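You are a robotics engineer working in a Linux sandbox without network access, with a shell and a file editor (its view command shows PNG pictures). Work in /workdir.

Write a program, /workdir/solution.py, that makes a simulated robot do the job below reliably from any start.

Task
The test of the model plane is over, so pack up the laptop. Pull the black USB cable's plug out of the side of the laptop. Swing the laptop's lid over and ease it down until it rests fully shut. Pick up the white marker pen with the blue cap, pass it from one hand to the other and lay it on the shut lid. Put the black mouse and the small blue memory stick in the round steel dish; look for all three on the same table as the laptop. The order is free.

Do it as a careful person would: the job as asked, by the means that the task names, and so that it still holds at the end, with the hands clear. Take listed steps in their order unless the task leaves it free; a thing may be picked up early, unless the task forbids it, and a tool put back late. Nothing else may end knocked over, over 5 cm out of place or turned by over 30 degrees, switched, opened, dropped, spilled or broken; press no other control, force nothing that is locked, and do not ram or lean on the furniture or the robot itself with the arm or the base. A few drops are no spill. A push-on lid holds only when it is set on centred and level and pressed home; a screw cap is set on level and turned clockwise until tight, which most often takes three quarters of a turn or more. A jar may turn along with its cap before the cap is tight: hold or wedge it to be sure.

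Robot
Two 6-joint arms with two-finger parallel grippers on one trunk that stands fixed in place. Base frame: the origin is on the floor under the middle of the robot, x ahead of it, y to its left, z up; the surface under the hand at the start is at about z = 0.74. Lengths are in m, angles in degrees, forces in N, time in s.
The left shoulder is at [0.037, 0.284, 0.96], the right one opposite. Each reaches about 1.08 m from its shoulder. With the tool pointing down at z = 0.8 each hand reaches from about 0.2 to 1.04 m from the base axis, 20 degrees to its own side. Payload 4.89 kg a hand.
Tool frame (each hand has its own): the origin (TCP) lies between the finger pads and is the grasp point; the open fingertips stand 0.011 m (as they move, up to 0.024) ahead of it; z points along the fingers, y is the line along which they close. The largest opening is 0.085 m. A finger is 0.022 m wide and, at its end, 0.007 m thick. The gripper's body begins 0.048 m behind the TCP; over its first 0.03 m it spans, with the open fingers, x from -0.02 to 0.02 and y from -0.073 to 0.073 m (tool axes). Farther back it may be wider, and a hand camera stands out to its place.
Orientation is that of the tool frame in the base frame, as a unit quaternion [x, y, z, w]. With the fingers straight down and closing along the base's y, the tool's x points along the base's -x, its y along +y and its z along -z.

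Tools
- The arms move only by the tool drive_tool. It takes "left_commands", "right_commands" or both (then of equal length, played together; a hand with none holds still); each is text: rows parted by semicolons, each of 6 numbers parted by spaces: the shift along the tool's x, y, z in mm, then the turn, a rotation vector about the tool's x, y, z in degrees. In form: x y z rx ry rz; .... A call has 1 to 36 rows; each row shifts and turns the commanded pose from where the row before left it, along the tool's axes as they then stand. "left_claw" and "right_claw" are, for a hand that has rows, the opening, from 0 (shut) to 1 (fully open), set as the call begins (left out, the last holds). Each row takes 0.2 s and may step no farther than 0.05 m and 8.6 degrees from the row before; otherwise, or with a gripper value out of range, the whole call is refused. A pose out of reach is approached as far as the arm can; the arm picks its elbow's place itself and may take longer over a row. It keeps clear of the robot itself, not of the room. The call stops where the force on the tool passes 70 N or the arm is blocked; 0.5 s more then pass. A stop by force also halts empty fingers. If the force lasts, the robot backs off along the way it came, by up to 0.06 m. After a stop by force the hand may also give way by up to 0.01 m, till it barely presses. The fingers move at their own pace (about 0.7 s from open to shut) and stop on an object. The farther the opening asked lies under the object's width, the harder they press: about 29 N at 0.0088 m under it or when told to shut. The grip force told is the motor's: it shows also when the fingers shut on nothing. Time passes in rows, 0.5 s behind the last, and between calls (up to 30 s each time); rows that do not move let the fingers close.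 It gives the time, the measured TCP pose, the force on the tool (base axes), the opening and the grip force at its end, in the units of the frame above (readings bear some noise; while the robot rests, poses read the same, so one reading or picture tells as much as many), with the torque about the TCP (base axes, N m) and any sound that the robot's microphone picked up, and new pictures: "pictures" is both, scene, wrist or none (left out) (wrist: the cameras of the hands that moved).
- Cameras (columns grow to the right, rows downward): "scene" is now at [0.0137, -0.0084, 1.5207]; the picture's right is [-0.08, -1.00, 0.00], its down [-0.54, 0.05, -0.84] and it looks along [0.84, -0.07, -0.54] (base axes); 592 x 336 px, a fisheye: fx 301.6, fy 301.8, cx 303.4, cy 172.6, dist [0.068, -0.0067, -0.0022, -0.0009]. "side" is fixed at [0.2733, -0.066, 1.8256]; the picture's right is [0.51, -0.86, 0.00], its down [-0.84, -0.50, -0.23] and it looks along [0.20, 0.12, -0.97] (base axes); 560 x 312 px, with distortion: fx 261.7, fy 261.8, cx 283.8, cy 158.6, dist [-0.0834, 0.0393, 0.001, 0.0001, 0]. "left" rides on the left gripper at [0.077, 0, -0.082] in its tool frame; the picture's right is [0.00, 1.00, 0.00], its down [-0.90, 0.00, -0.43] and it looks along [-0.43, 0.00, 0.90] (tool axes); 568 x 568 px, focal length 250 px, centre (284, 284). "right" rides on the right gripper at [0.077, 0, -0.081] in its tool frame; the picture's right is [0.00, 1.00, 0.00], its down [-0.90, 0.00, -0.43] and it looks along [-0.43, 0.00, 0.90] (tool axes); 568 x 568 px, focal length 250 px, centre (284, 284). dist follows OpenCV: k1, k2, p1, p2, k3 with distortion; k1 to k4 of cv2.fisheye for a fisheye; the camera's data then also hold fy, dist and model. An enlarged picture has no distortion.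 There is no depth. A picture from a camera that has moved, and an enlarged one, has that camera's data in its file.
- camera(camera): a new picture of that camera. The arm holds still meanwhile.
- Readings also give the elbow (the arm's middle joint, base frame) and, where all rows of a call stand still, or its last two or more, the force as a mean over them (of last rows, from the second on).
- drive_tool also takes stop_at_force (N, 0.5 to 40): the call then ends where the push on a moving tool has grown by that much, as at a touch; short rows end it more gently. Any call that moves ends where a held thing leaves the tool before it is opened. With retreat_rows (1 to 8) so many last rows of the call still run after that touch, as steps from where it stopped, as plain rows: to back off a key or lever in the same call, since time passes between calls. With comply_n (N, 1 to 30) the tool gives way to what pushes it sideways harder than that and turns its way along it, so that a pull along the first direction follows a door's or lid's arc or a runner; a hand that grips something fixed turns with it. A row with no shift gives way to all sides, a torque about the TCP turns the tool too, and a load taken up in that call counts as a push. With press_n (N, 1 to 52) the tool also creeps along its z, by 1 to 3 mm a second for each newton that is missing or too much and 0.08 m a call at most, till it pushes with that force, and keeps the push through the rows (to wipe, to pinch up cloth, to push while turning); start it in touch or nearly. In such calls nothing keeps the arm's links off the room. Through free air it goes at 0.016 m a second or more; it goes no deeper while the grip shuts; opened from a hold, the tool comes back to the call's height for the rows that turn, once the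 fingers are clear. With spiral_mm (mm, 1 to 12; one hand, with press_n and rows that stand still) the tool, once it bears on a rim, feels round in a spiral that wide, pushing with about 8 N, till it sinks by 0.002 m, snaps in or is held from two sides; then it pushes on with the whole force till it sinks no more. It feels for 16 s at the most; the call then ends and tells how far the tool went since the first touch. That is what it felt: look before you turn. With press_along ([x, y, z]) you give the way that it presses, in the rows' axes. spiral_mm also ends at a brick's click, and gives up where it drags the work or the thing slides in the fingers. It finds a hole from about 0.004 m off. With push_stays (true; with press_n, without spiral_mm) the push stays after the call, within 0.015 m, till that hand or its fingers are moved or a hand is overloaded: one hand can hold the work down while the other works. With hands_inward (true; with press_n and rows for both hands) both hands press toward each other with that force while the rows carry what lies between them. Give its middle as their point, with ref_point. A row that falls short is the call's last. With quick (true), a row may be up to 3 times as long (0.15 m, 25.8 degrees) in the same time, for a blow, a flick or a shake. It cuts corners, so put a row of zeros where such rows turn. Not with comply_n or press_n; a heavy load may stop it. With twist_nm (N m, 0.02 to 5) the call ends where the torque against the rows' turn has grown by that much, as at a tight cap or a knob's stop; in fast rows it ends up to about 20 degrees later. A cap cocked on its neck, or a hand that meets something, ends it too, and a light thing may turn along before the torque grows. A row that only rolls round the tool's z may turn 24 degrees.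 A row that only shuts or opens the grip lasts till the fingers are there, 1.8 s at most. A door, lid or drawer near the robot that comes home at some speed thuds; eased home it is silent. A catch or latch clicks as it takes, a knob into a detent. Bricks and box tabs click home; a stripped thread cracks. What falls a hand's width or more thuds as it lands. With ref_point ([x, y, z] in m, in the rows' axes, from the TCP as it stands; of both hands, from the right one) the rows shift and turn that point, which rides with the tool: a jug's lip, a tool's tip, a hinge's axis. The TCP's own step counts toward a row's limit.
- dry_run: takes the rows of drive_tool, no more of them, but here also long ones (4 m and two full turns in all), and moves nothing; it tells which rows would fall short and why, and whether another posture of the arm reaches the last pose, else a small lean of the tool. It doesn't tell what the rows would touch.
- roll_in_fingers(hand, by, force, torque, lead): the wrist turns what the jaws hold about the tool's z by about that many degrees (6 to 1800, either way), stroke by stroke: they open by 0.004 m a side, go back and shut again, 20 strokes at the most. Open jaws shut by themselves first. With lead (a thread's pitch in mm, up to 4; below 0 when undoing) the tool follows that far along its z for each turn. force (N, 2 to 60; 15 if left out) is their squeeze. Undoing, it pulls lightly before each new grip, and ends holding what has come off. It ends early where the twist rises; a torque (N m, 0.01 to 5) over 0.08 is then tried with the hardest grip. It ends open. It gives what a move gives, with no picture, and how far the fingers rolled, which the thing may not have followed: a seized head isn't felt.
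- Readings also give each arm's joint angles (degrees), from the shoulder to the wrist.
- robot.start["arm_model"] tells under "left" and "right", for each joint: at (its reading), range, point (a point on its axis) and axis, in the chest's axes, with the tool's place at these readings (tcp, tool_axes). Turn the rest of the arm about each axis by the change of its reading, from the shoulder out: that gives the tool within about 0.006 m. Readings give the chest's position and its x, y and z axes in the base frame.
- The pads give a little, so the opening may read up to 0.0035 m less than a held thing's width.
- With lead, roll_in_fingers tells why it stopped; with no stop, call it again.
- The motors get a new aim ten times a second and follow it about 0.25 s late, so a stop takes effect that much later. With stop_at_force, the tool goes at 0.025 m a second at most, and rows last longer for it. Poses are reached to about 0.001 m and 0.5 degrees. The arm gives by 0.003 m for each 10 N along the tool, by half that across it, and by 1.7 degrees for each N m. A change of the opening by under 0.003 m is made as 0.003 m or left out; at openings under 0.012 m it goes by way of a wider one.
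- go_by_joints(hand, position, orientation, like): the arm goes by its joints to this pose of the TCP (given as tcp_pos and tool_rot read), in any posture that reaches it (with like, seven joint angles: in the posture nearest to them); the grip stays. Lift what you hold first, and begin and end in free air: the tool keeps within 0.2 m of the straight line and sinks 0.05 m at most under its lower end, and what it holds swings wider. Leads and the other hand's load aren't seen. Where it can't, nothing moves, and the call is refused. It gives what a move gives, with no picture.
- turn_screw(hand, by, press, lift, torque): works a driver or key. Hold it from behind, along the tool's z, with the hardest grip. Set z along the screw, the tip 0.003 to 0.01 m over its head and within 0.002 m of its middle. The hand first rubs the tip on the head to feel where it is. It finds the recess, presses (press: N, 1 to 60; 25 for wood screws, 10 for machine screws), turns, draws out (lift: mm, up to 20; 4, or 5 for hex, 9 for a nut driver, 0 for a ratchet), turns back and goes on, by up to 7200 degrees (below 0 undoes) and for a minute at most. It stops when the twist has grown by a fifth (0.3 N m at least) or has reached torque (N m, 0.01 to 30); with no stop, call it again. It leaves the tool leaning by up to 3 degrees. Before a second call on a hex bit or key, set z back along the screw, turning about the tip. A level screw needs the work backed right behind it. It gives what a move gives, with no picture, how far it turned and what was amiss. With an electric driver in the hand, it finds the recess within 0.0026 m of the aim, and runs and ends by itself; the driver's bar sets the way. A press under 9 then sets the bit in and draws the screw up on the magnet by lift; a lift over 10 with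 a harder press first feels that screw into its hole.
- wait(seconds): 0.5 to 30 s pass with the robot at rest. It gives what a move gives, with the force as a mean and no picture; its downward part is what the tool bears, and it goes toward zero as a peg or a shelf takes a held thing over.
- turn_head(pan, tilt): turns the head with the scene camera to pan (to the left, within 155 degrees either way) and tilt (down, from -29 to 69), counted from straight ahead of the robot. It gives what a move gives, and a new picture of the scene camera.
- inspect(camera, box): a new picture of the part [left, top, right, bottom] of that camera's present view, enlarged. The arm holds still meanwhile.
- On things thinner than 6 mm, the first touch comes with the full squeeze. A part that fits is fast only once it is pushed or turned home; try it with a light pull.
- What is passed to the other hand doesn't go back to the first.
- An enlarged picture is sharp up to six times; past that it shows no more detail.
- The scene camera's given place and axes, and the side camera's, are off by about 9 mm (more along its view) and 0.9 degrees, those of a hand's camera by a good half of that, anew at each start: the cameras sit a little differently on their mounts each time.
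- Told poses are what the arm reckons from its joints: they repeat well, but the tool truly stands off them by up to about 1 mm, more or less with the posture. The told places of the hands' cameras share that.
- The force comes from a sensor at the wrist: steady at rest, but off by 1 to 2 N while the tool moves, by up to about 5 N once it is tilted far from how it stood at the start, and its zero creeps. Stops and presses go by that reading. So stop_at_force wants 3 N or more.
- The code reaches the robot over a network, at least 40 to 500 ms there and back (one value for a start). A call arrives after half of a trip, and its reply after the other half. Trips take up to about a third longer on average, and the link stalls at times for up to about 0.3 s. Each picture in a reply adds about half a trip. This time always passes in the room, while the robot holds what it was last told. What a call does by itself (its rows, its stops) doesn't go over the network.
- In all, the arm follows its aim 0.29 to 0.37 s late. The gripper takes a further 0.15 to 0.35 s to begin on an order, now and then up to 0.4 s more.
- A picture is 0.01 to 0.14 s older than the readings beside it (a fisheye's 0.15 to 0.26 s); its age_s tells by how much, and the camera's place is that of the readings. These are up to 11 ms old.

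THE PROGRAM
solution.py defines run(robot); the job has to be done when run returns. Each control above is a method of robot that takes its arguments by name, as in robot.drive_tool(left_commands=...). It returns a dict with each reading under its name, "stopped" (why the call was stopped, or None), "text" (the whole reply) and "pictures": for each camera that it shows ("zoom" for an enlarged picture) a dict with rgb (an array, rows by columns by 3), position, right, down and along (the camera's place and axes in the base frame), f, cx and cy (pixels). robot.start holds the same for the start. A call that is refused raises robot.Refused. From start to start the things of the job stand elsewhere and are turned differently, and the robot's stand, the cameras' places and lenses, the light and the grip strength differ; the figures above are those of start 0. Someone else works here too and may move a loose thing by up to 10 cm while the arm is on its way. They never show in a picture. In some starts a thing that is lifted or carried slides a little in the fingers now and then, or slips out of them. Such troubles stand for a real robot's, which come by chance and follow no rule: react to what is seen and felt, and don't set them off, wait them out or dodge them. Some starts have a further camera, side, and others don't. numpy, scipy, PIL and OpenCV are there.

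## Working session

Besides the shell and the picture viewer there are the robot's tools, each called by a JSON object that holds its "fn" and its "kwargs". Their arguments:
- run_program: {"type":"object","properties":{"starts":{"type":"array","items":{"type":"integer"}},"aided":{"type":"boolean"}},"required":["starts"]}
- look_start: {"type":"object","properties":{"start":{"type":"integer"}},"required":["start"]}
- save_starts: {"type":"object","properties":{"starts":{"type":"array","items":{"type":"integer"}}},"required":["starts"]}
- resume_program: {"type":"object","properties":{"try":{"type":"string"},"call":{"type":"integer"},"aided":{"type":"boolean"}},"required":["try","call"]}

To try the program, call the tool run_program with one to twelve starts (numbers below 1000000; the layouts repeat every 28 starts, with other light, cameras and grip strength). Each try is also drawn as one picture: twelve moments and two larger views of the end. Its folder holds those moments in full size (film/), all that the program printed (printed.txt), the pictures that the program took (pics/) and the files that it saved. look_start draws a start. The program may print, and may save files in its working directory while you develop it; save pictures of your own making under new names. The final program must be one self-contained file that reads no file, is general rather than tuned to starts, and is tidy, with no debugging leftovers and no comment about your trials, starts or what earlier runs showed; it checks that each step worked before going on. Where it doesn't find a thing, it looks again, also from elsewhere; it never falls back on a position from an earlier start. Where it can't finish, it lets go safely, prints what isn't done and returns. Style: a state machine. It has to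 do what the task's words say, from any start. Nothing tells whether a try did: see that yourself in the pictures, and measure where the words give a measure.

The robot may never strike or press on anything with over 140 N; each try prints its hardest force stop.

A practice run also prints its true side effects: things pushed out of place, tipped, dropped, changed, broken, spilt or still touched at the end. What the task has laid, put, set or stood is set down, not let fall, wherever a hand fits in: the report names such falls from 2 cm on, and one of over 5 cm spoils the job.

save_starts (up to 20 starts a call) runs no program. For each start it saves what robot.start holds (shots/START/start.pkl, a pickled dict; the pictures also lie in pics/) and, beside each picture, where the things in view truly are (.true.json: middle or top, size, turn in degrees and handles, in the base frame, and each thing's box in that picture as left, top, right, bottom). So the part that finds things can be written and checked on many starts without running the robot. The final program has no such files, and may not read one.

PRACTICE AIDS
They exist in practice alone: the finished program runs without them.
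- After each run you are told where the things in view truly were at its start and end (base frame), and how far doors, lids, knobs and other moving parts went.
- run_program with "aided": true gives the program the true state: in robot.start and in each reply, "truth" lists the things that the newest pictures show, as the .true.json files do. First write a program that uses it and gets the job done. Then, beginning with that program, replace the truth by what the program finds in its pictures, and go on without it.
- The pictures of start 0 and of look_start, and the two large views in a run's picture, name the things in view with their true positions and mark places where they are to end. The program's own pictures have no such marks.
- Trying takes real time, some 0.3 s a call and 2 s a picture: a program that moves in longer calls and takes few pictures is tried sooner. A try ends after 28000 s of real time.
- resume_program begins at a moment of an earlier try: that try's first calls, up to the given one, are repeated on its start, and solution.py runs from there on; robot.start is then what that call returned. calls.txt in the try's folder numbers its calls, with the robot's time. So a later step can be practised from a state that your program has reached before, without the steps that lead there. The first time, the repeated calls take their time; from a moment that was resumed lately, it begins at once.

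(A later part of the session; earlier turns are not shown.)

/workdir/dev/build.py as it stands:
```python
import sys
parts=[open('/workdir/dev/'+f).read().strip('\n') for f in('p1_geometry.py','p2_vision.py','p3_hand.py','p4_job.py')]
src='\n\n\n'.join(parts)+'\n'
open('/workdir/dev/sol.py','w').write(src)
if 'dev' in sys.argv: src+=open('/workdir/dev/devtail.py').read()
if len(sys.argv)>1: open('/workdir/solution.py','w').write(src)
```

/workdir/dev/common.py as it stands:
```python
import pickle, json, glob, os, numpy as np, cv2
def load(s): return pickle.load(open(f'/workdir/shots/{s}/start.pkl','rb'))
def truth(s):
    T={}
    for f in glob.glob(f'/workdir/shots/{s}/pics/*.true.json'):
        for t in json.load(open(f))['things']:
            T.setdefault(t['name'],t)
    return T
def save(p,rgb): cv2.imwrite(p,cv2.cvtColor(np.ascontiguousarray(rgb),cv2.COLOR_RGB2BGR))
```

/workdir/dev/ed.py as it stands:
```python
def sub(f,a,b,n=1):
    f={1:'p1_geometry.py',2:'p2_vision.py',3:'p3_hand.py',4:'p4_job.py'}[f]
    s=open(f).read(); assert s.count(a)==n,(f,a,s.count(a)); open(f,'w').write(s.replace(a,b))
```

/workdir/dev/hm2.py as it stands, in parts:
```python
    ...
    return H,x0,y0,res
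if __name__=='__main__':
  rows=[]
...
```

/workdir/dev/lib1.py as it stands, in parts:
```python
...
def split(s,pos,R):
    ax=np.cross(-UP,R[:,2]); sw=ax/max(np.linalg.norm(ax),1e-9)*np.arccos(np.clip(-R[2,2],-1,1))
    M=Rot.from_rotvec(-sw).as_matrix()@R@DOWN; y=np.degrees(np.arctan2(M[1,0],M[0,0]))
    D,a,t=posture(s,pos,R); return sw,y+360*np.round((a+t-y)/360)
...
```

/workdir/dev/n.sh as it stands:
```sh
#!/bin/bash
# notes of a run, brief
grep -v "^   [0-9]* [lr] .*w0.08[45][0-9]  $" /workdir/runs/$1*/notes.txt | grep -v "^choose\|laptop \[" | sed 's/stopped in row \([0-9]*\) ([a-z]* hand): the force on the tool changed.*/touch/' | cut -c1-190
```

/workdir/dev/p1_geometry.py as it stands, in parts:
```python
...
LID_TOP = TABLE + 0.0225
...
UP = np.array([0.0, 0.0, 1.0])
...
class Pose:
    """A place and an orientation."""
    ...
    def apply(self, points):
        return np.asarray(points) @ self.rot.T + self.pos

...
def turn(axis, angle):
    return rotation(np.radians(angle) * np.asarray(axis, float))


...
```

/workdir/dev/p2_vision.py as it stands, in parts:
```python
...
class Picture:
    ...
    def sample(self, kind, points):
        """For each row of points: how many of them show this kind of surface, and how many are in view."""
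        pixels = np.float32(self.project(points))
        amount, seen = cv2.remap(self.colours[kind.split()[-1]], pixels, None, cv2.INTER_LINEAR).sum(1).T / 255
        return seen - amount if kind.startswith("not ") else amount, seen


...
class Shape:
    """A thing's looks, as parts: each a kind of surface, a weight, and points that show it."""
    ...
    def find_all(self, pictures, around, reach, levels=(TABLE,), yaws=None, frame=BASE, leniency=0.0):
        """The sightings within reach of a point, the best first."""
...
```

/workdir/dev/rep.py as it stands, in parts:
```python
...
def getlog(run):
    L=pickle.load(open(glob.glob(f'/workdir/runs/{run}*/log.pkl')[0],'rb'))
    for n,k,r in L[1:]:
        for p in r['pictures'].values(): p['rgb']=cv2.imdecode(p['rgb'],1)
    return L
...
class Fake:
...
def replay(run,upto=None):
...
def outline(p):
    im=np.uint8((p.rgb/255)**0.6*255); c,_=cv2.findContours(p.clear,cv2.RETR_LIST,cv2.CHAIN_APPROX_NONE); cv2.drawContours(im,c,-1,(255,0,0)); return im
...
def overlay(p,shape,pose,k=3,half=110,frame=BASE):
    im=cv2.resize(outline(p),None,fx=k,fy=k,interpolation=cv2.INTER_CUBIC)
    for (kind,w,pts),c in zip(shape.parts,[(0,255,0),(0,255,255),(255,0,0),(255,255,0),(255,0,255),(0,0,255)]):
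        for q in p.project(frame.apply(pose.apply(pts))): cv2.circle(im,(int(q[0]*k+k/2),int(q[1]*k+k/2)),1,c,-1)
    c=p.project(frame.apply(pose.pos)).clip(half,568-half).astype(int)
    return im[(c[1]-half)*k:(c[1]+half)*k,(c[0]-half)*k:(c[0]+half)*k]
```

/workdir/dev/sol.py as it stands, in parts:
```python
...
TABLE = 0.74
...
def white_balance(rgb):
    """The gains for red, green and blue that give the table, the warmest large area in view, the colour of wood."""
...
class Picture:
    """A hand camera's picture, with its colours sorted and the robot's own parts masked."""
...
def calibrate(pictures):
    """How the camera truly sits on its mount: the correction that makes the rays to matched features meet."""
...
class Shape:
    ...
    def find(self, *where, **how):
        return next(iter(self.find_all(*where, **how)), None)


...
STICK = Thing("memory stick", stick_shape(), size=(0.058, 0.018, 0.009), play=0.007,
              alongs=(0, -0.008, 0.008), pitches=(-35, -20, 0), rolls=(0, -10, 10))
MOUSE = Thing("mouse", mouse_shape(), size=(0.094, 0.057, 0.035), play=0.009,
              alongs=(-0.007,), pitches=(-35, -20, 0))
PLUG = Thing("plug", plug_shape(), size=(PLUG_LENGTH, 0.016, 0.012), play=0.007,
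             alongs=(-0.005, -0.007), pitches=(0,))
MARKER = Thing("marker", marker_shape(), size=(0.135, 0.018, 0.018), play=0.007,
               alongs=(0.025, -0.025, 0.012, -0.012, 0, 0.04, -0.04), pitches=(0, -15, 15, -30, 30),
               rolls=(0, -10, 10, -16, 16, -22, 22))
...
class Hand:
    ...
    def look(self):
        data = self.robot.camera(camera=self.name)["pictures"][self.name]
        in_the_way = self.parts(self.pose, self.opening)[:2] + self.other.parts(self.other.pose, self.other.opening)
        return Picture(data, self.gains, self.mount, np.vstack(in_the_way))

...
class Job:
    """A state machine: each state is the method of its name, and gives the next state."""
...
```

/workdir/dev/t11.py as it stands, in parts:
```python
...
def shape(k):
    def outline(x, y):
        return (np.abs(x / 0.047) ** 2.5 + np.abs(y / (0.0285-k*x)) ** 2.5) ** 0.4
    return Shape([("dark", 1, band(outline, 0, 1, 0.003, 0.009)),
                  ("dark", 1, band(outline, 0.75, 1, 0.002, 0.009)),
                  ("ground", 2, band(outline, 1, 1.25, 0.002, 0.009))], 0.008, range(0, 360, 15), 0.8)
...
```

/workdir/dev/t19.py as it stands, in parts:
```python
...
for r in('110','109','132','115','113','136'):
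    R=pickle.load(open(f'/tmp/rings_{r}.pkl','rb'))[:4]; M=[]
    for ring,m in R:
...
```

```bash
cd /workdir/dev; for r in 152 158; do ./n.sh 011_start$r | sed -n '9,19p' | cut -c1-100; done; cat > t20.py <<'E'
from rep import *
import sol
def pics(ring):
    g=white_balance(ring[4][0]); P=[Picture(dict(rgb=rgb,f=f,cx=c[0]+.5,cy=c[1]+.5,position=pos,right=rot[:,0],down=rot[:,1],along=rot[:,2]),g,None,np.array([[0,0,9,0.01]])) for rgb,f,c,pos,rot,clear in ring]
    for p,r in zip(P,ring): p.clear=r[5]
    return P
if __name__=='__main__':
  oc=sol.cross_rays; last=[]
  def cr(*m): last.append(m); del last[:-36]; return oc(*m)
  sol.cross_rays=cr
  for r in sys.argv[1:]:
    R=pickle.load(open(f'/tmp/rings_{r}.pkl','rb'))
    for i,thing in ((0,STICK),(2,MOUSE),(3,PLUG),(4,MARKER)):
        ring,m=R[i]; P=pics(ring); calibrate(P); H=[];W=[]
        for a,pa,b,pb in last:
            h,miss=oc(a,pa,b,pb); ok=abs(miss)<1
            wood=cv2.erode(a.colours['wood'][...,0],np.ones((9,9)))[tuple(pa.astype(int).T[::-1])]>200
            H+=list(h[ok]); W+=list(wood[ok])
        H=1000*(np.array(H)-TABLE); W=np.array(W); s=thing.shape.find(P,m,0.05)
        print(r,thing.name[:6],'z %.1f'%(1000*(s.pos[2]-TABLE)),'n',len(H),'pct',np.percentile(H,[5,10,20]).round(1),'wood',W.sum(),np.percentile(H[W],[25,50,75]).round(1))
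E
python3 t20.py 110 109 132 > /tmp/a.txt & python3 t20.py 115 113 136; wait; cat /tmp/a.txt
```

```text
   10 l t27 p[0.351, 0.1666, 0.9605] F[0.3, 0.2, -0.4] w0.0000  
search call 12
  seen memory stick [ 0.3039 -0.242   0.74  ] 90 s0.85
survey call 15
  seen memory stick [ 0.2996 -0.2398  0.74  ] 89 s0.83
scout_dish call 33
grasp call 57
   58 r t136 p[0.2998, -0.2339, 0.8276] F[1.5, 0.0, -0.3] w0.0325  
   60 r t142 p[0.3012, -0.2352, 0.769] F[1.2, -0.6, 0.5] w0.0325 G 
   61 r t144 p[0.3012, -0.2352, 0.7691] F[1.1, -0.7, 0.6] w0.0000  
  SETBACK the fingers did not get hold of the memory stick
search call 12
  seen memory stick [ 0.4512 -0.2805  0.7625] 90 s0.84
survey call 15
  seen memory stick [ 0.4508 -0.2901  0.74  ] 89 s0.90
scout_dish call 33
grasp call 55
   56 r t98 p[0.4503, -0.2966, 0.8277] F[1.8, 2.0, 3.3] w0.0319  
   58 r t103 p[0.451, -0.3013, 0.7743] F[2.2, 2.1, 4.0] w0.0319 G touch
  SETBACK the fingers did not get hold of the memory stick
recover call 58
   59 r t104 p[0.451, -0.3013, 0.7743] F[1.7, 1.7, 3.2] w0.0413  
115 memory z -0.4 n 1817 pct [-0.7  1.1  3.7] wood 25 [-0.2 14.6 24.6]
115 mouse z 2.1 n 1669 pct [-2.8 -0.1  1.8] wood 52 [-5.3  0.1  5.8]
115 plug z -1.5 n 1587 pct [-1.5  0.4  1.9] wood 67 [-6.5 -1.5  2. ]
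115 marker z -1.5 n 528 pct [-1.7  1.4  6.5] wood 16 [-2.4 -0.5  8.1]
113 memory z -2.6 n 2262 pct [-4.7 -1.1  2.3] wood 221 [-2.   3.2 12.7]
113 mouse z -0.9 n 2301 pct [-5.7 -2.6 -0.3] wood 234 [-3.1  0.1  6.3]
113 plug z -3.8 n 2078 pct [-3.9 -1.3  0.9] wood 227 [-3.7 -0.4  3.1]
113 marker z -1.9 n 778 pct [-4.2 -0.7  3.2] wood 23 [-1.4  0.4  5.1]
136 memory z -1.5 n 2243 pct [-1.1  0.9  3.4] wood 100 [-2.2  1.9  9.7]
136 mouse z 0.0 n 2300 pct [-1.8  0.4  2.2] wood 102 [-2.6  0.9  4.9]
136 plug z -1.5 n 2135 pct [-0.5  1.3  3. ] wood 99 [-0.6  2.   6.1]
136 marker z -1.9 n 709 pct [-4.9  0.1  3.6] wood 47 [-4.2  2.1 17.3]
110 memory z -1.1 n 2217 pct [-1.5  0.6  3.9] wood 63 [-3.2  7.3 16. ]
110 mouse z 0.0 n 2281 pct [-2.4 -0.2  1.6] wood 91 [-3.4  1.3  6.6]
110 plug z -1.5 n 2123 pct [-1.3  0.7  2.5] wood 103 [-2.5  0.5  2.1]
110 marker z -0.4 n 1213 pct [-2.8 -0.2  4.2] wood 113 [-2.  -0.4  3.7]
109 memory z -0.8 n 2087 pct [-0.7  1.4  6. ] wood 58 [-2.6  4.2 21.4]
109 mouse z 0.7 n 2002 pct [-1.2  0.6  2.1] wood 76 [-2.1  1.3  8.8]
109 plug z -1.5 n 2022 pct [-0.4  1.   2.9] wood 101 [-1.2  0.9  3. ]
109 marker z -2.6 n 1202 pct [-2.1  0.1  4.4] wood 183 [-0.7  1.3  9.5]
132 memory z -1.1 n 2738 pct [-1.8  0.6  3.9] wood 188 [-0.   4.  10.3]
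132 mouse z -0.2 n 2724 pct [-2.4 -0.2  1.8] wood 225 [ 0.2  3.  12.7]
132 plug z -2.2 n 2441 pct [-2.  -0.   2.3] wood 193 [-1.8  0.6  4.5]
132 marker z -2.2 n 888 pct [0.3 2.9 7.8] wood 16 [-1.3  1.1  9.5]
```

```bash
cd /workdir/dev; for r in 152 158; do ./n.sh 011_start$r | sed -n '20,36p' | grep "seen\|grip\| G" | cut -c1-100; done; ./n.sh 011_start153 | sed -n '/seen marker/,$p' | grep -v "^search\|^survey" | cut -c1-150 | head -70
```

```text
  seen memory stick [ 0.2652 -0.191   0.74  ] 96 s0.82
  seen memory stick [ 0.2633 -0.1903  0.74  ] 99 s0.84
   88 r t204 p[0.2638, -0.1785, 0.7686] F[0.3, -0.1, -0.1] w0.0325 G 
  grip (np.float64(0.008), -20, 0, 0.032, 0.092)
  seen memory stick [ 0.4777 -0.2725  0.74  ] 88 s0.85
  seen memory stick [ 0.4771 -0.2728  0.74  ] 88 s0.90
   85 r t142 p[0.4768, -0.2881, 0.7678] F[1.3, 1.3, 1.9] w0.0319 G 
  grip (np.float64(0.008), -20, 0, 0.032, 0.092)
   91 r t161 p[0.9714, -0.0257, 0.7823] F[1.0, 1.3, 3.9] w0.0180 G touch
  seen marker [0.4685 0.3468 0.74  ] 180 s0.93
  seen marker [0.4703 0.3489 0.74  ] 180 s0.94
grasp call 170
   171 l t493 p[0.4333, 0.3492, 0.8279] F[-1.2, 0.9, 1.5] w0.0320  
   173 l t500 p[0.4326, 0.3491, 0.7678] F[-1.5, 0.6, 0.7] w0.0320 G 
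   174 l t502 p[0.4326, 0.3491, 0.7678] F[-1.7, 0.5, 0.4] w0.0200  
  grip (np.float64(-0.04), -15, 0, 0.032, 0.12)
lift call 174
   175 l t504 p[0.4326, 0.3489, 0.7793] F[-0.8, 0.6, 0.1] w0.0200  
   176 l t507 p[0.4537, 0.1518, 0.8099] F[-1.2, 0.8, 0.2] w0.0193  
hand_over call 176
   177 l t509 p[0.4547, 0.1659, 0.8207] F[-2.1, 3.1, -1.7] w0.0193  
   180 r t520 p[0.5292, 0.1457, 0.8706] F[-1.1, -0.7, 1.4] w0.0403  
   181 r t524 p[0.5299, 0.1664, 0.8501] F[-1.1, -1.4, 1.5] w0.0403 G 
   182 r t526 p[0.5297, 0.166, 0.8493] F[-1.3, -0.7, 1.9] w0.0000  
  SETBACK the hands did not both get hold of the marker
recover call 182
   183 r t527 p[0.5288, 0.1663, 0.8492] F[-1.6, -0.3, 1.1] w0.0101  
   184 r t530 p[0.5358, 0.1497, 0.8962] F[-0.3, 0.4, 1.0] w0.0101  
   185 r t531 p[0.5358, 0.1503, 0.9606] F[-1.3, 0.1, 1.1] w0.0101  
   187 l t538 p[0.4547, 0.1658, 0.8207] F[-1.9, 3.7, -1.5] w0.0193  
   188 l t541 p[0.4322, 0.3492, 0.8307] F[-1.6, -0.1, 0.2] w0.0193  
   189 l t547 p[0.4329, 0.3492, 0.7664] F[-1.0, 0.2, 1.9] w0.0193 G touch
   190 l t550 p[0.4329, 0.3491, 0.7664] F[-1.2, 0.2, 0.7] w0.0288  
   191 l t552 p[0.4336, 0.349, 0.8165] F[-1.4, 0.5, 0.2] w0.0288  
   192 l t554 p[0.4335, 0.349, 0.8164] F[-1.2, 0.5, 0.4] w0.0376  
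   193 l t556 p[0.4403, 0.3485, 0.8657] F[-1.3, -0.2, -0.5] w0.0376  
   194 l t558 p[0.4406, 0.3494, 0.9605] F[-0.9, 0.5, -0.4] w0.0376  
  seen marker [0.4708 0.3498 0.74  ] 180 s0.90
  seen marker [0.4707 0.3495 0.74  ] 180 s0.94
grasp call 215
   216 l t613 p[0.4457, 0.3496, 0.826] F[-0.5, 1.3, 0.1] w0.0320  
   218 l t620 p[0.4457, 0.3496, 0.7653] F[-0.3, 1.1, 0.9] w0.0320 G 
   219 l t622 p[0.4458, 0.3496, 0.7654] F[-0.2, 1.2, 0.8] w0.0193  
  grip (np.float64(-0.025), 0, 0, 0.032, 0.0)
lift call 219
   220 l t624 p[0.4454, 0.3498, 0.7772] F[-0.2, 0.1, -0.5] w0.0193  
   221 l t627 p[0.4637, 0.182, 0.8078] F[0.3, 1.5, 0.5] w0.0000  stopped in row 9 (left hand): the held thing left the tool; the commanded pose is now
  SETBACK the marker slipped out of the left hand
recover call 221
   222 l t628 p[0.4637, 0.1818, 0.8078] F[-0.7, 1.5, 0.6] w0.0000  
   223 l t630 p[0.4637, 0.1818, 0.8078] F[-0.3, 1.2, 0.6] w0.0101  
   224 l t632 p[0.4633, 0.182, 0.858] F[-0.2, 0.6, -0.2] w0.0101  
   225 l t634 p[0.4636, 0.1815, 0.9602] F[-0.3, 0.8, 0.0] w0.0101  
  seen marker [0.4775 0.2411 0.7625] 188 s0.85
  seen marker [0.4784 0.2411 0.7625] 188 s0.92
grasp call 246
   247 l t691 p[0.503, 0.2444, 0.8489] F[-0.4, 0.2, 0.8] w0.0317  
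   249 l t698 p[0.503, 0.2446, 0.7874] F[0.0, 0.3, 0.9] w0.0317 G 
   250 l t700 p[0.503, 0.2446, 0.7874] F[-0.1, 0.2, 1.0] w0.0167  
  grip (np.float64(0.025), 0, 0, 0.032, 0.0)
lift call 250
   251 l t702 p[0.5033, 0.2445, 0.7995] F[-0.3, 0.1, -0.3] w0.0167  
   252 l t704 p[0.5166, 0.155, 0.8075] F[-0.8, 1.1, 0.0] w0.0167  
hand_over call 252
   253 l t707 p[0.5168, 0.1639, 0.8188] F[-1.3, 3.3, -1.7] w0.0167  
   256 r t715 p[0.4634, 0.1201, 0.8423] F[-0.5, -0.5, 2.9] w0.0403  
   257 r t718 p[0.4632, 0.141, 0.8215] F[-0.3, 0.9, 1.6] w0.0403 G 
   258 r t720 p[0.4632, 0.1408, 0.8214] F[-0.2, 0.5, 1.4] w0.0193  
   259 l t722 p[0.517, 0.1641, 0.8188] F[-1.3, 3.5, -1.7] w0.0265  
   260 l t725 p[0.5167, 0.1992, 0.854] F[-0.8, 3.3, -1.7] w0.0265  
   261 l t726 p[0.517, 0.1994, 0.9594] F[-1.1, 3.4, -1.6] w0.0265  
lay call 262
   263 r t733 p[0.4619, 0.1511, 0.8139] F[0.1, -0.7, 1.1] w0.0187  
   264 r t737 p[0.462, 0.1514, 0.7902] F[-0.4, -0.6, 1.5] w0.0187 G touch
   265 r t738 p[0.4619, 0.1513, 0.7901] F[-0.6, -0.7, 0.7] w0.0275  
   266 r t741 p[0.4618, 0.1515, 0.8399] F[0.7, -0.1, 0.0] w0.0275  
verify call 266
   267 r t743 p[0.4619, 0.1515, 0.9602] F[-0.1, -0.6, 0.2] w0.0275  
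review call 269
```

```bash
cd /workdir/dev; cat > t21.py <<'E'
from rep import *
of=Shape.find; got=[]
def find(s,*a,**k):
    r=of(s,*a,**k)
    if s is MARKER.shape and len(a)>5: got.append((a[0][0],a[5],s.find_all(*a,**k)))
    return r
Shape.find=find
replay(sys.argv[1],int(sys.argv[2]))
ims=[]
for p,frame,S in got:
    print([(s.pos.round(4),round(s.yaw),round(s.score,2)) for s in S])
    ims+=[outline(p),cv2.resize(overlay(p,MARKER.shape,S[0],3,130,frame),(568,568),interpolation=cv2.INTER_AREA)]
save('v/a.png',np.hstack(ims))
E
OWN=1 python3 t21.py 011_start153 182
```

```text
HAND_OVER: the hands did not both get hold of the marker
[(array([-0.0077,  0.0231, -0.    ]), 200, np.float64(0.56)), (array([-0.0884,  0.0061,  0.    ]), -4, np.float64(0.51))]
```

View /workdir/dev/v/a.png

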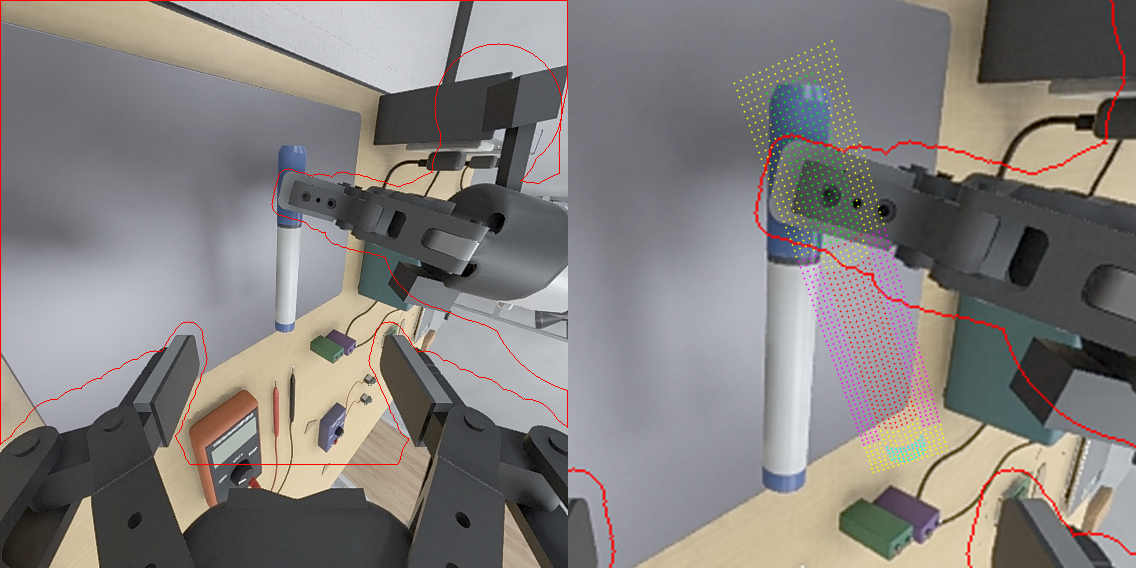

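```bash
cd /workdir/dev; python3 - <<'E'
from ed import sub
sub(2,'''        """The places worth trying: those at which the middle of the first part looks right."""
''','''        """The places to try; if there are very many, only those at which the first part's middle looks right."""
''')
sub(2,'''        votes = sum(picture.sample(kind, frame.apply(spots)[:, None])[0] for picture in pictures)
        spots = spots[votes > 0.3 * len(pictures)]
''','''        if len(spots) * len(yaws) * len(pictures) > 40000:
            votes = sum(picture.sample(kind, frame.apply(spots)[:, None])[0] for picture in pictures)
            spots = spots[votes > 0.3 * len(pictures)]
''')
sub(2,'''    doubled = cv2.resize(grey, None, fx=2, fy=2, interpolation=cv2.INTER_CUBIC)
''','''    enlarged = cv2.resize(grey, None, fx=1.5, fy=1.5, interpolation=cv2.INTER_CUBIC)
''')
sub(2,"sift.detectAndCompute(doubled, cv2.resize(picture.clear, None, fx=2, fy=2))","sift.detectAndCompute(enlarged, cv2.resize(picture.clear, None, fx=1.5, fy=1.5))")
sub(2,"np.array([corner.pt for corner in corners]) / 2 - 0.25,","(np.array([corner.pt for corner in corners]) + 0.5) / 1.5 - 0.5,")
E
python3 build.py; cat > t22.py <<'E'
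from rep import *
ims=[]
for d in sorted(glob.glob('/workdir/runs/01[01]*/notes.txt')):
    r=d.split('/')[-2]; L=getlog(r); notes=open(d).read().split('\n'); f=Fake(L); job=Job(f); h=job.right; h.mount=np.zeros(6)
    for l in notes:
        if l.startswith('  laptop ['): lap=np.array(l.split('[')[1].split(']')[0].split(),float)
        if l.startswith('hand_over call'):
            k=next(k for k in range(int(l.split()[-1])+1,999) if L[k][0]=='camera')
            h.readings.update(L[k-1][2]); f.i=k-1; p=h.look()
            frame=Pose([*lap[:2], LID_TOP + 0.045], turn([1, 0, 0], 45))@Pose(-0.009*UP)
            S=MARKER.shape.find_all([p],(0,0),0.08,(0,),[*range(-40, 41, 5), *range(140, 221, 5)],frame,0.1)
            print(r,[((1000*s.pos[:2]).round().tolist(),round(s.yaw),round(float(s.score),2)) for s in S[:3]])
            if S: ims.append(cv2.resize(overlay(p,MARKER.shape,S[0],3,120,frame),(240,240),interpolation=cv2.INTER_AREA))
ims+=[ims[0]*0]*(-len(ims)%6)
save('v/a.png',np.vstack([np.hstack(ims[i:i+6]) for i in range(0,len(ims),6)]))
E
python3 t22.py
```

```text
010_start109 [([3.0, -3.0], 179, 0.85), ([29.0, -2.0], -1, 0.55), ([-87.0, 4.0], -10, 0.48)]
010_start110 [([6.0, 2.0], 180, 0.69)]
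010_start112 [([-2.0, 6.0], 179, 0.89), ([-89.0, 8.0], -3, 0.52), ([11.0, 6.0], -2, 0.5)]
010_start113 [([1.0, -8.0], 180, 0.8), ([-89.0, -5.0], -2, 0.54), ([6.0, -0.0], -4, 0.49)]
010_start115 [([2.0, 4.0], 0, 0.91), ([-18.0, 4.0], 181, 0.63)]
010_start130 [([-7.0, 0.0], 0, 0.7), ([-14.0, 1.0], 181, 0.58)]
010_start132 [([6.0, -3.0], 0, 0.81), ([-27.0, -3.0], 179, 0.53)]
010_start136 [([-2.0, 4.0], 181, 0.55), ([0.0, 4.0], 1, 0.5)]
011_start144 [([1.0, 2.0], 181, 0.74), ([-83.0, 2.0], -1, 0.5)]
011_start147 [([5.0, 3.0], 180, 0.78)]
011_start151 [([-3.0, -2.0], 180, 0.73), ([-81.0, -1.0], -2, 0.54)]
011_start152 [([-2.0, -1.0], 178, 0.83), ([-89.0, 3.0], -3, 0.53), ([-58.0, -13.0], 25, 0.51)]
011_start153 [([-0.0, 4.0], 178, 0.78), ([-87.0, 7.0], -3, 0.51), ([4.0, 4.0], -3, 0.48)]
011_start153 [([-2.0, 3.0], 180, 0.82), ([-90.0, 5.0], -2, 0.55), ([38.0, 3.0], -2, 0.5)]
011_start154 [([-1.0, -2.0], 180, 0.81), ([-90.0, -1.0], -1, 0.55)]
011_start158 [([1.0, 7.0], 1, 0.84), ([-14.0, 6.0], 181, 0.6)]
```

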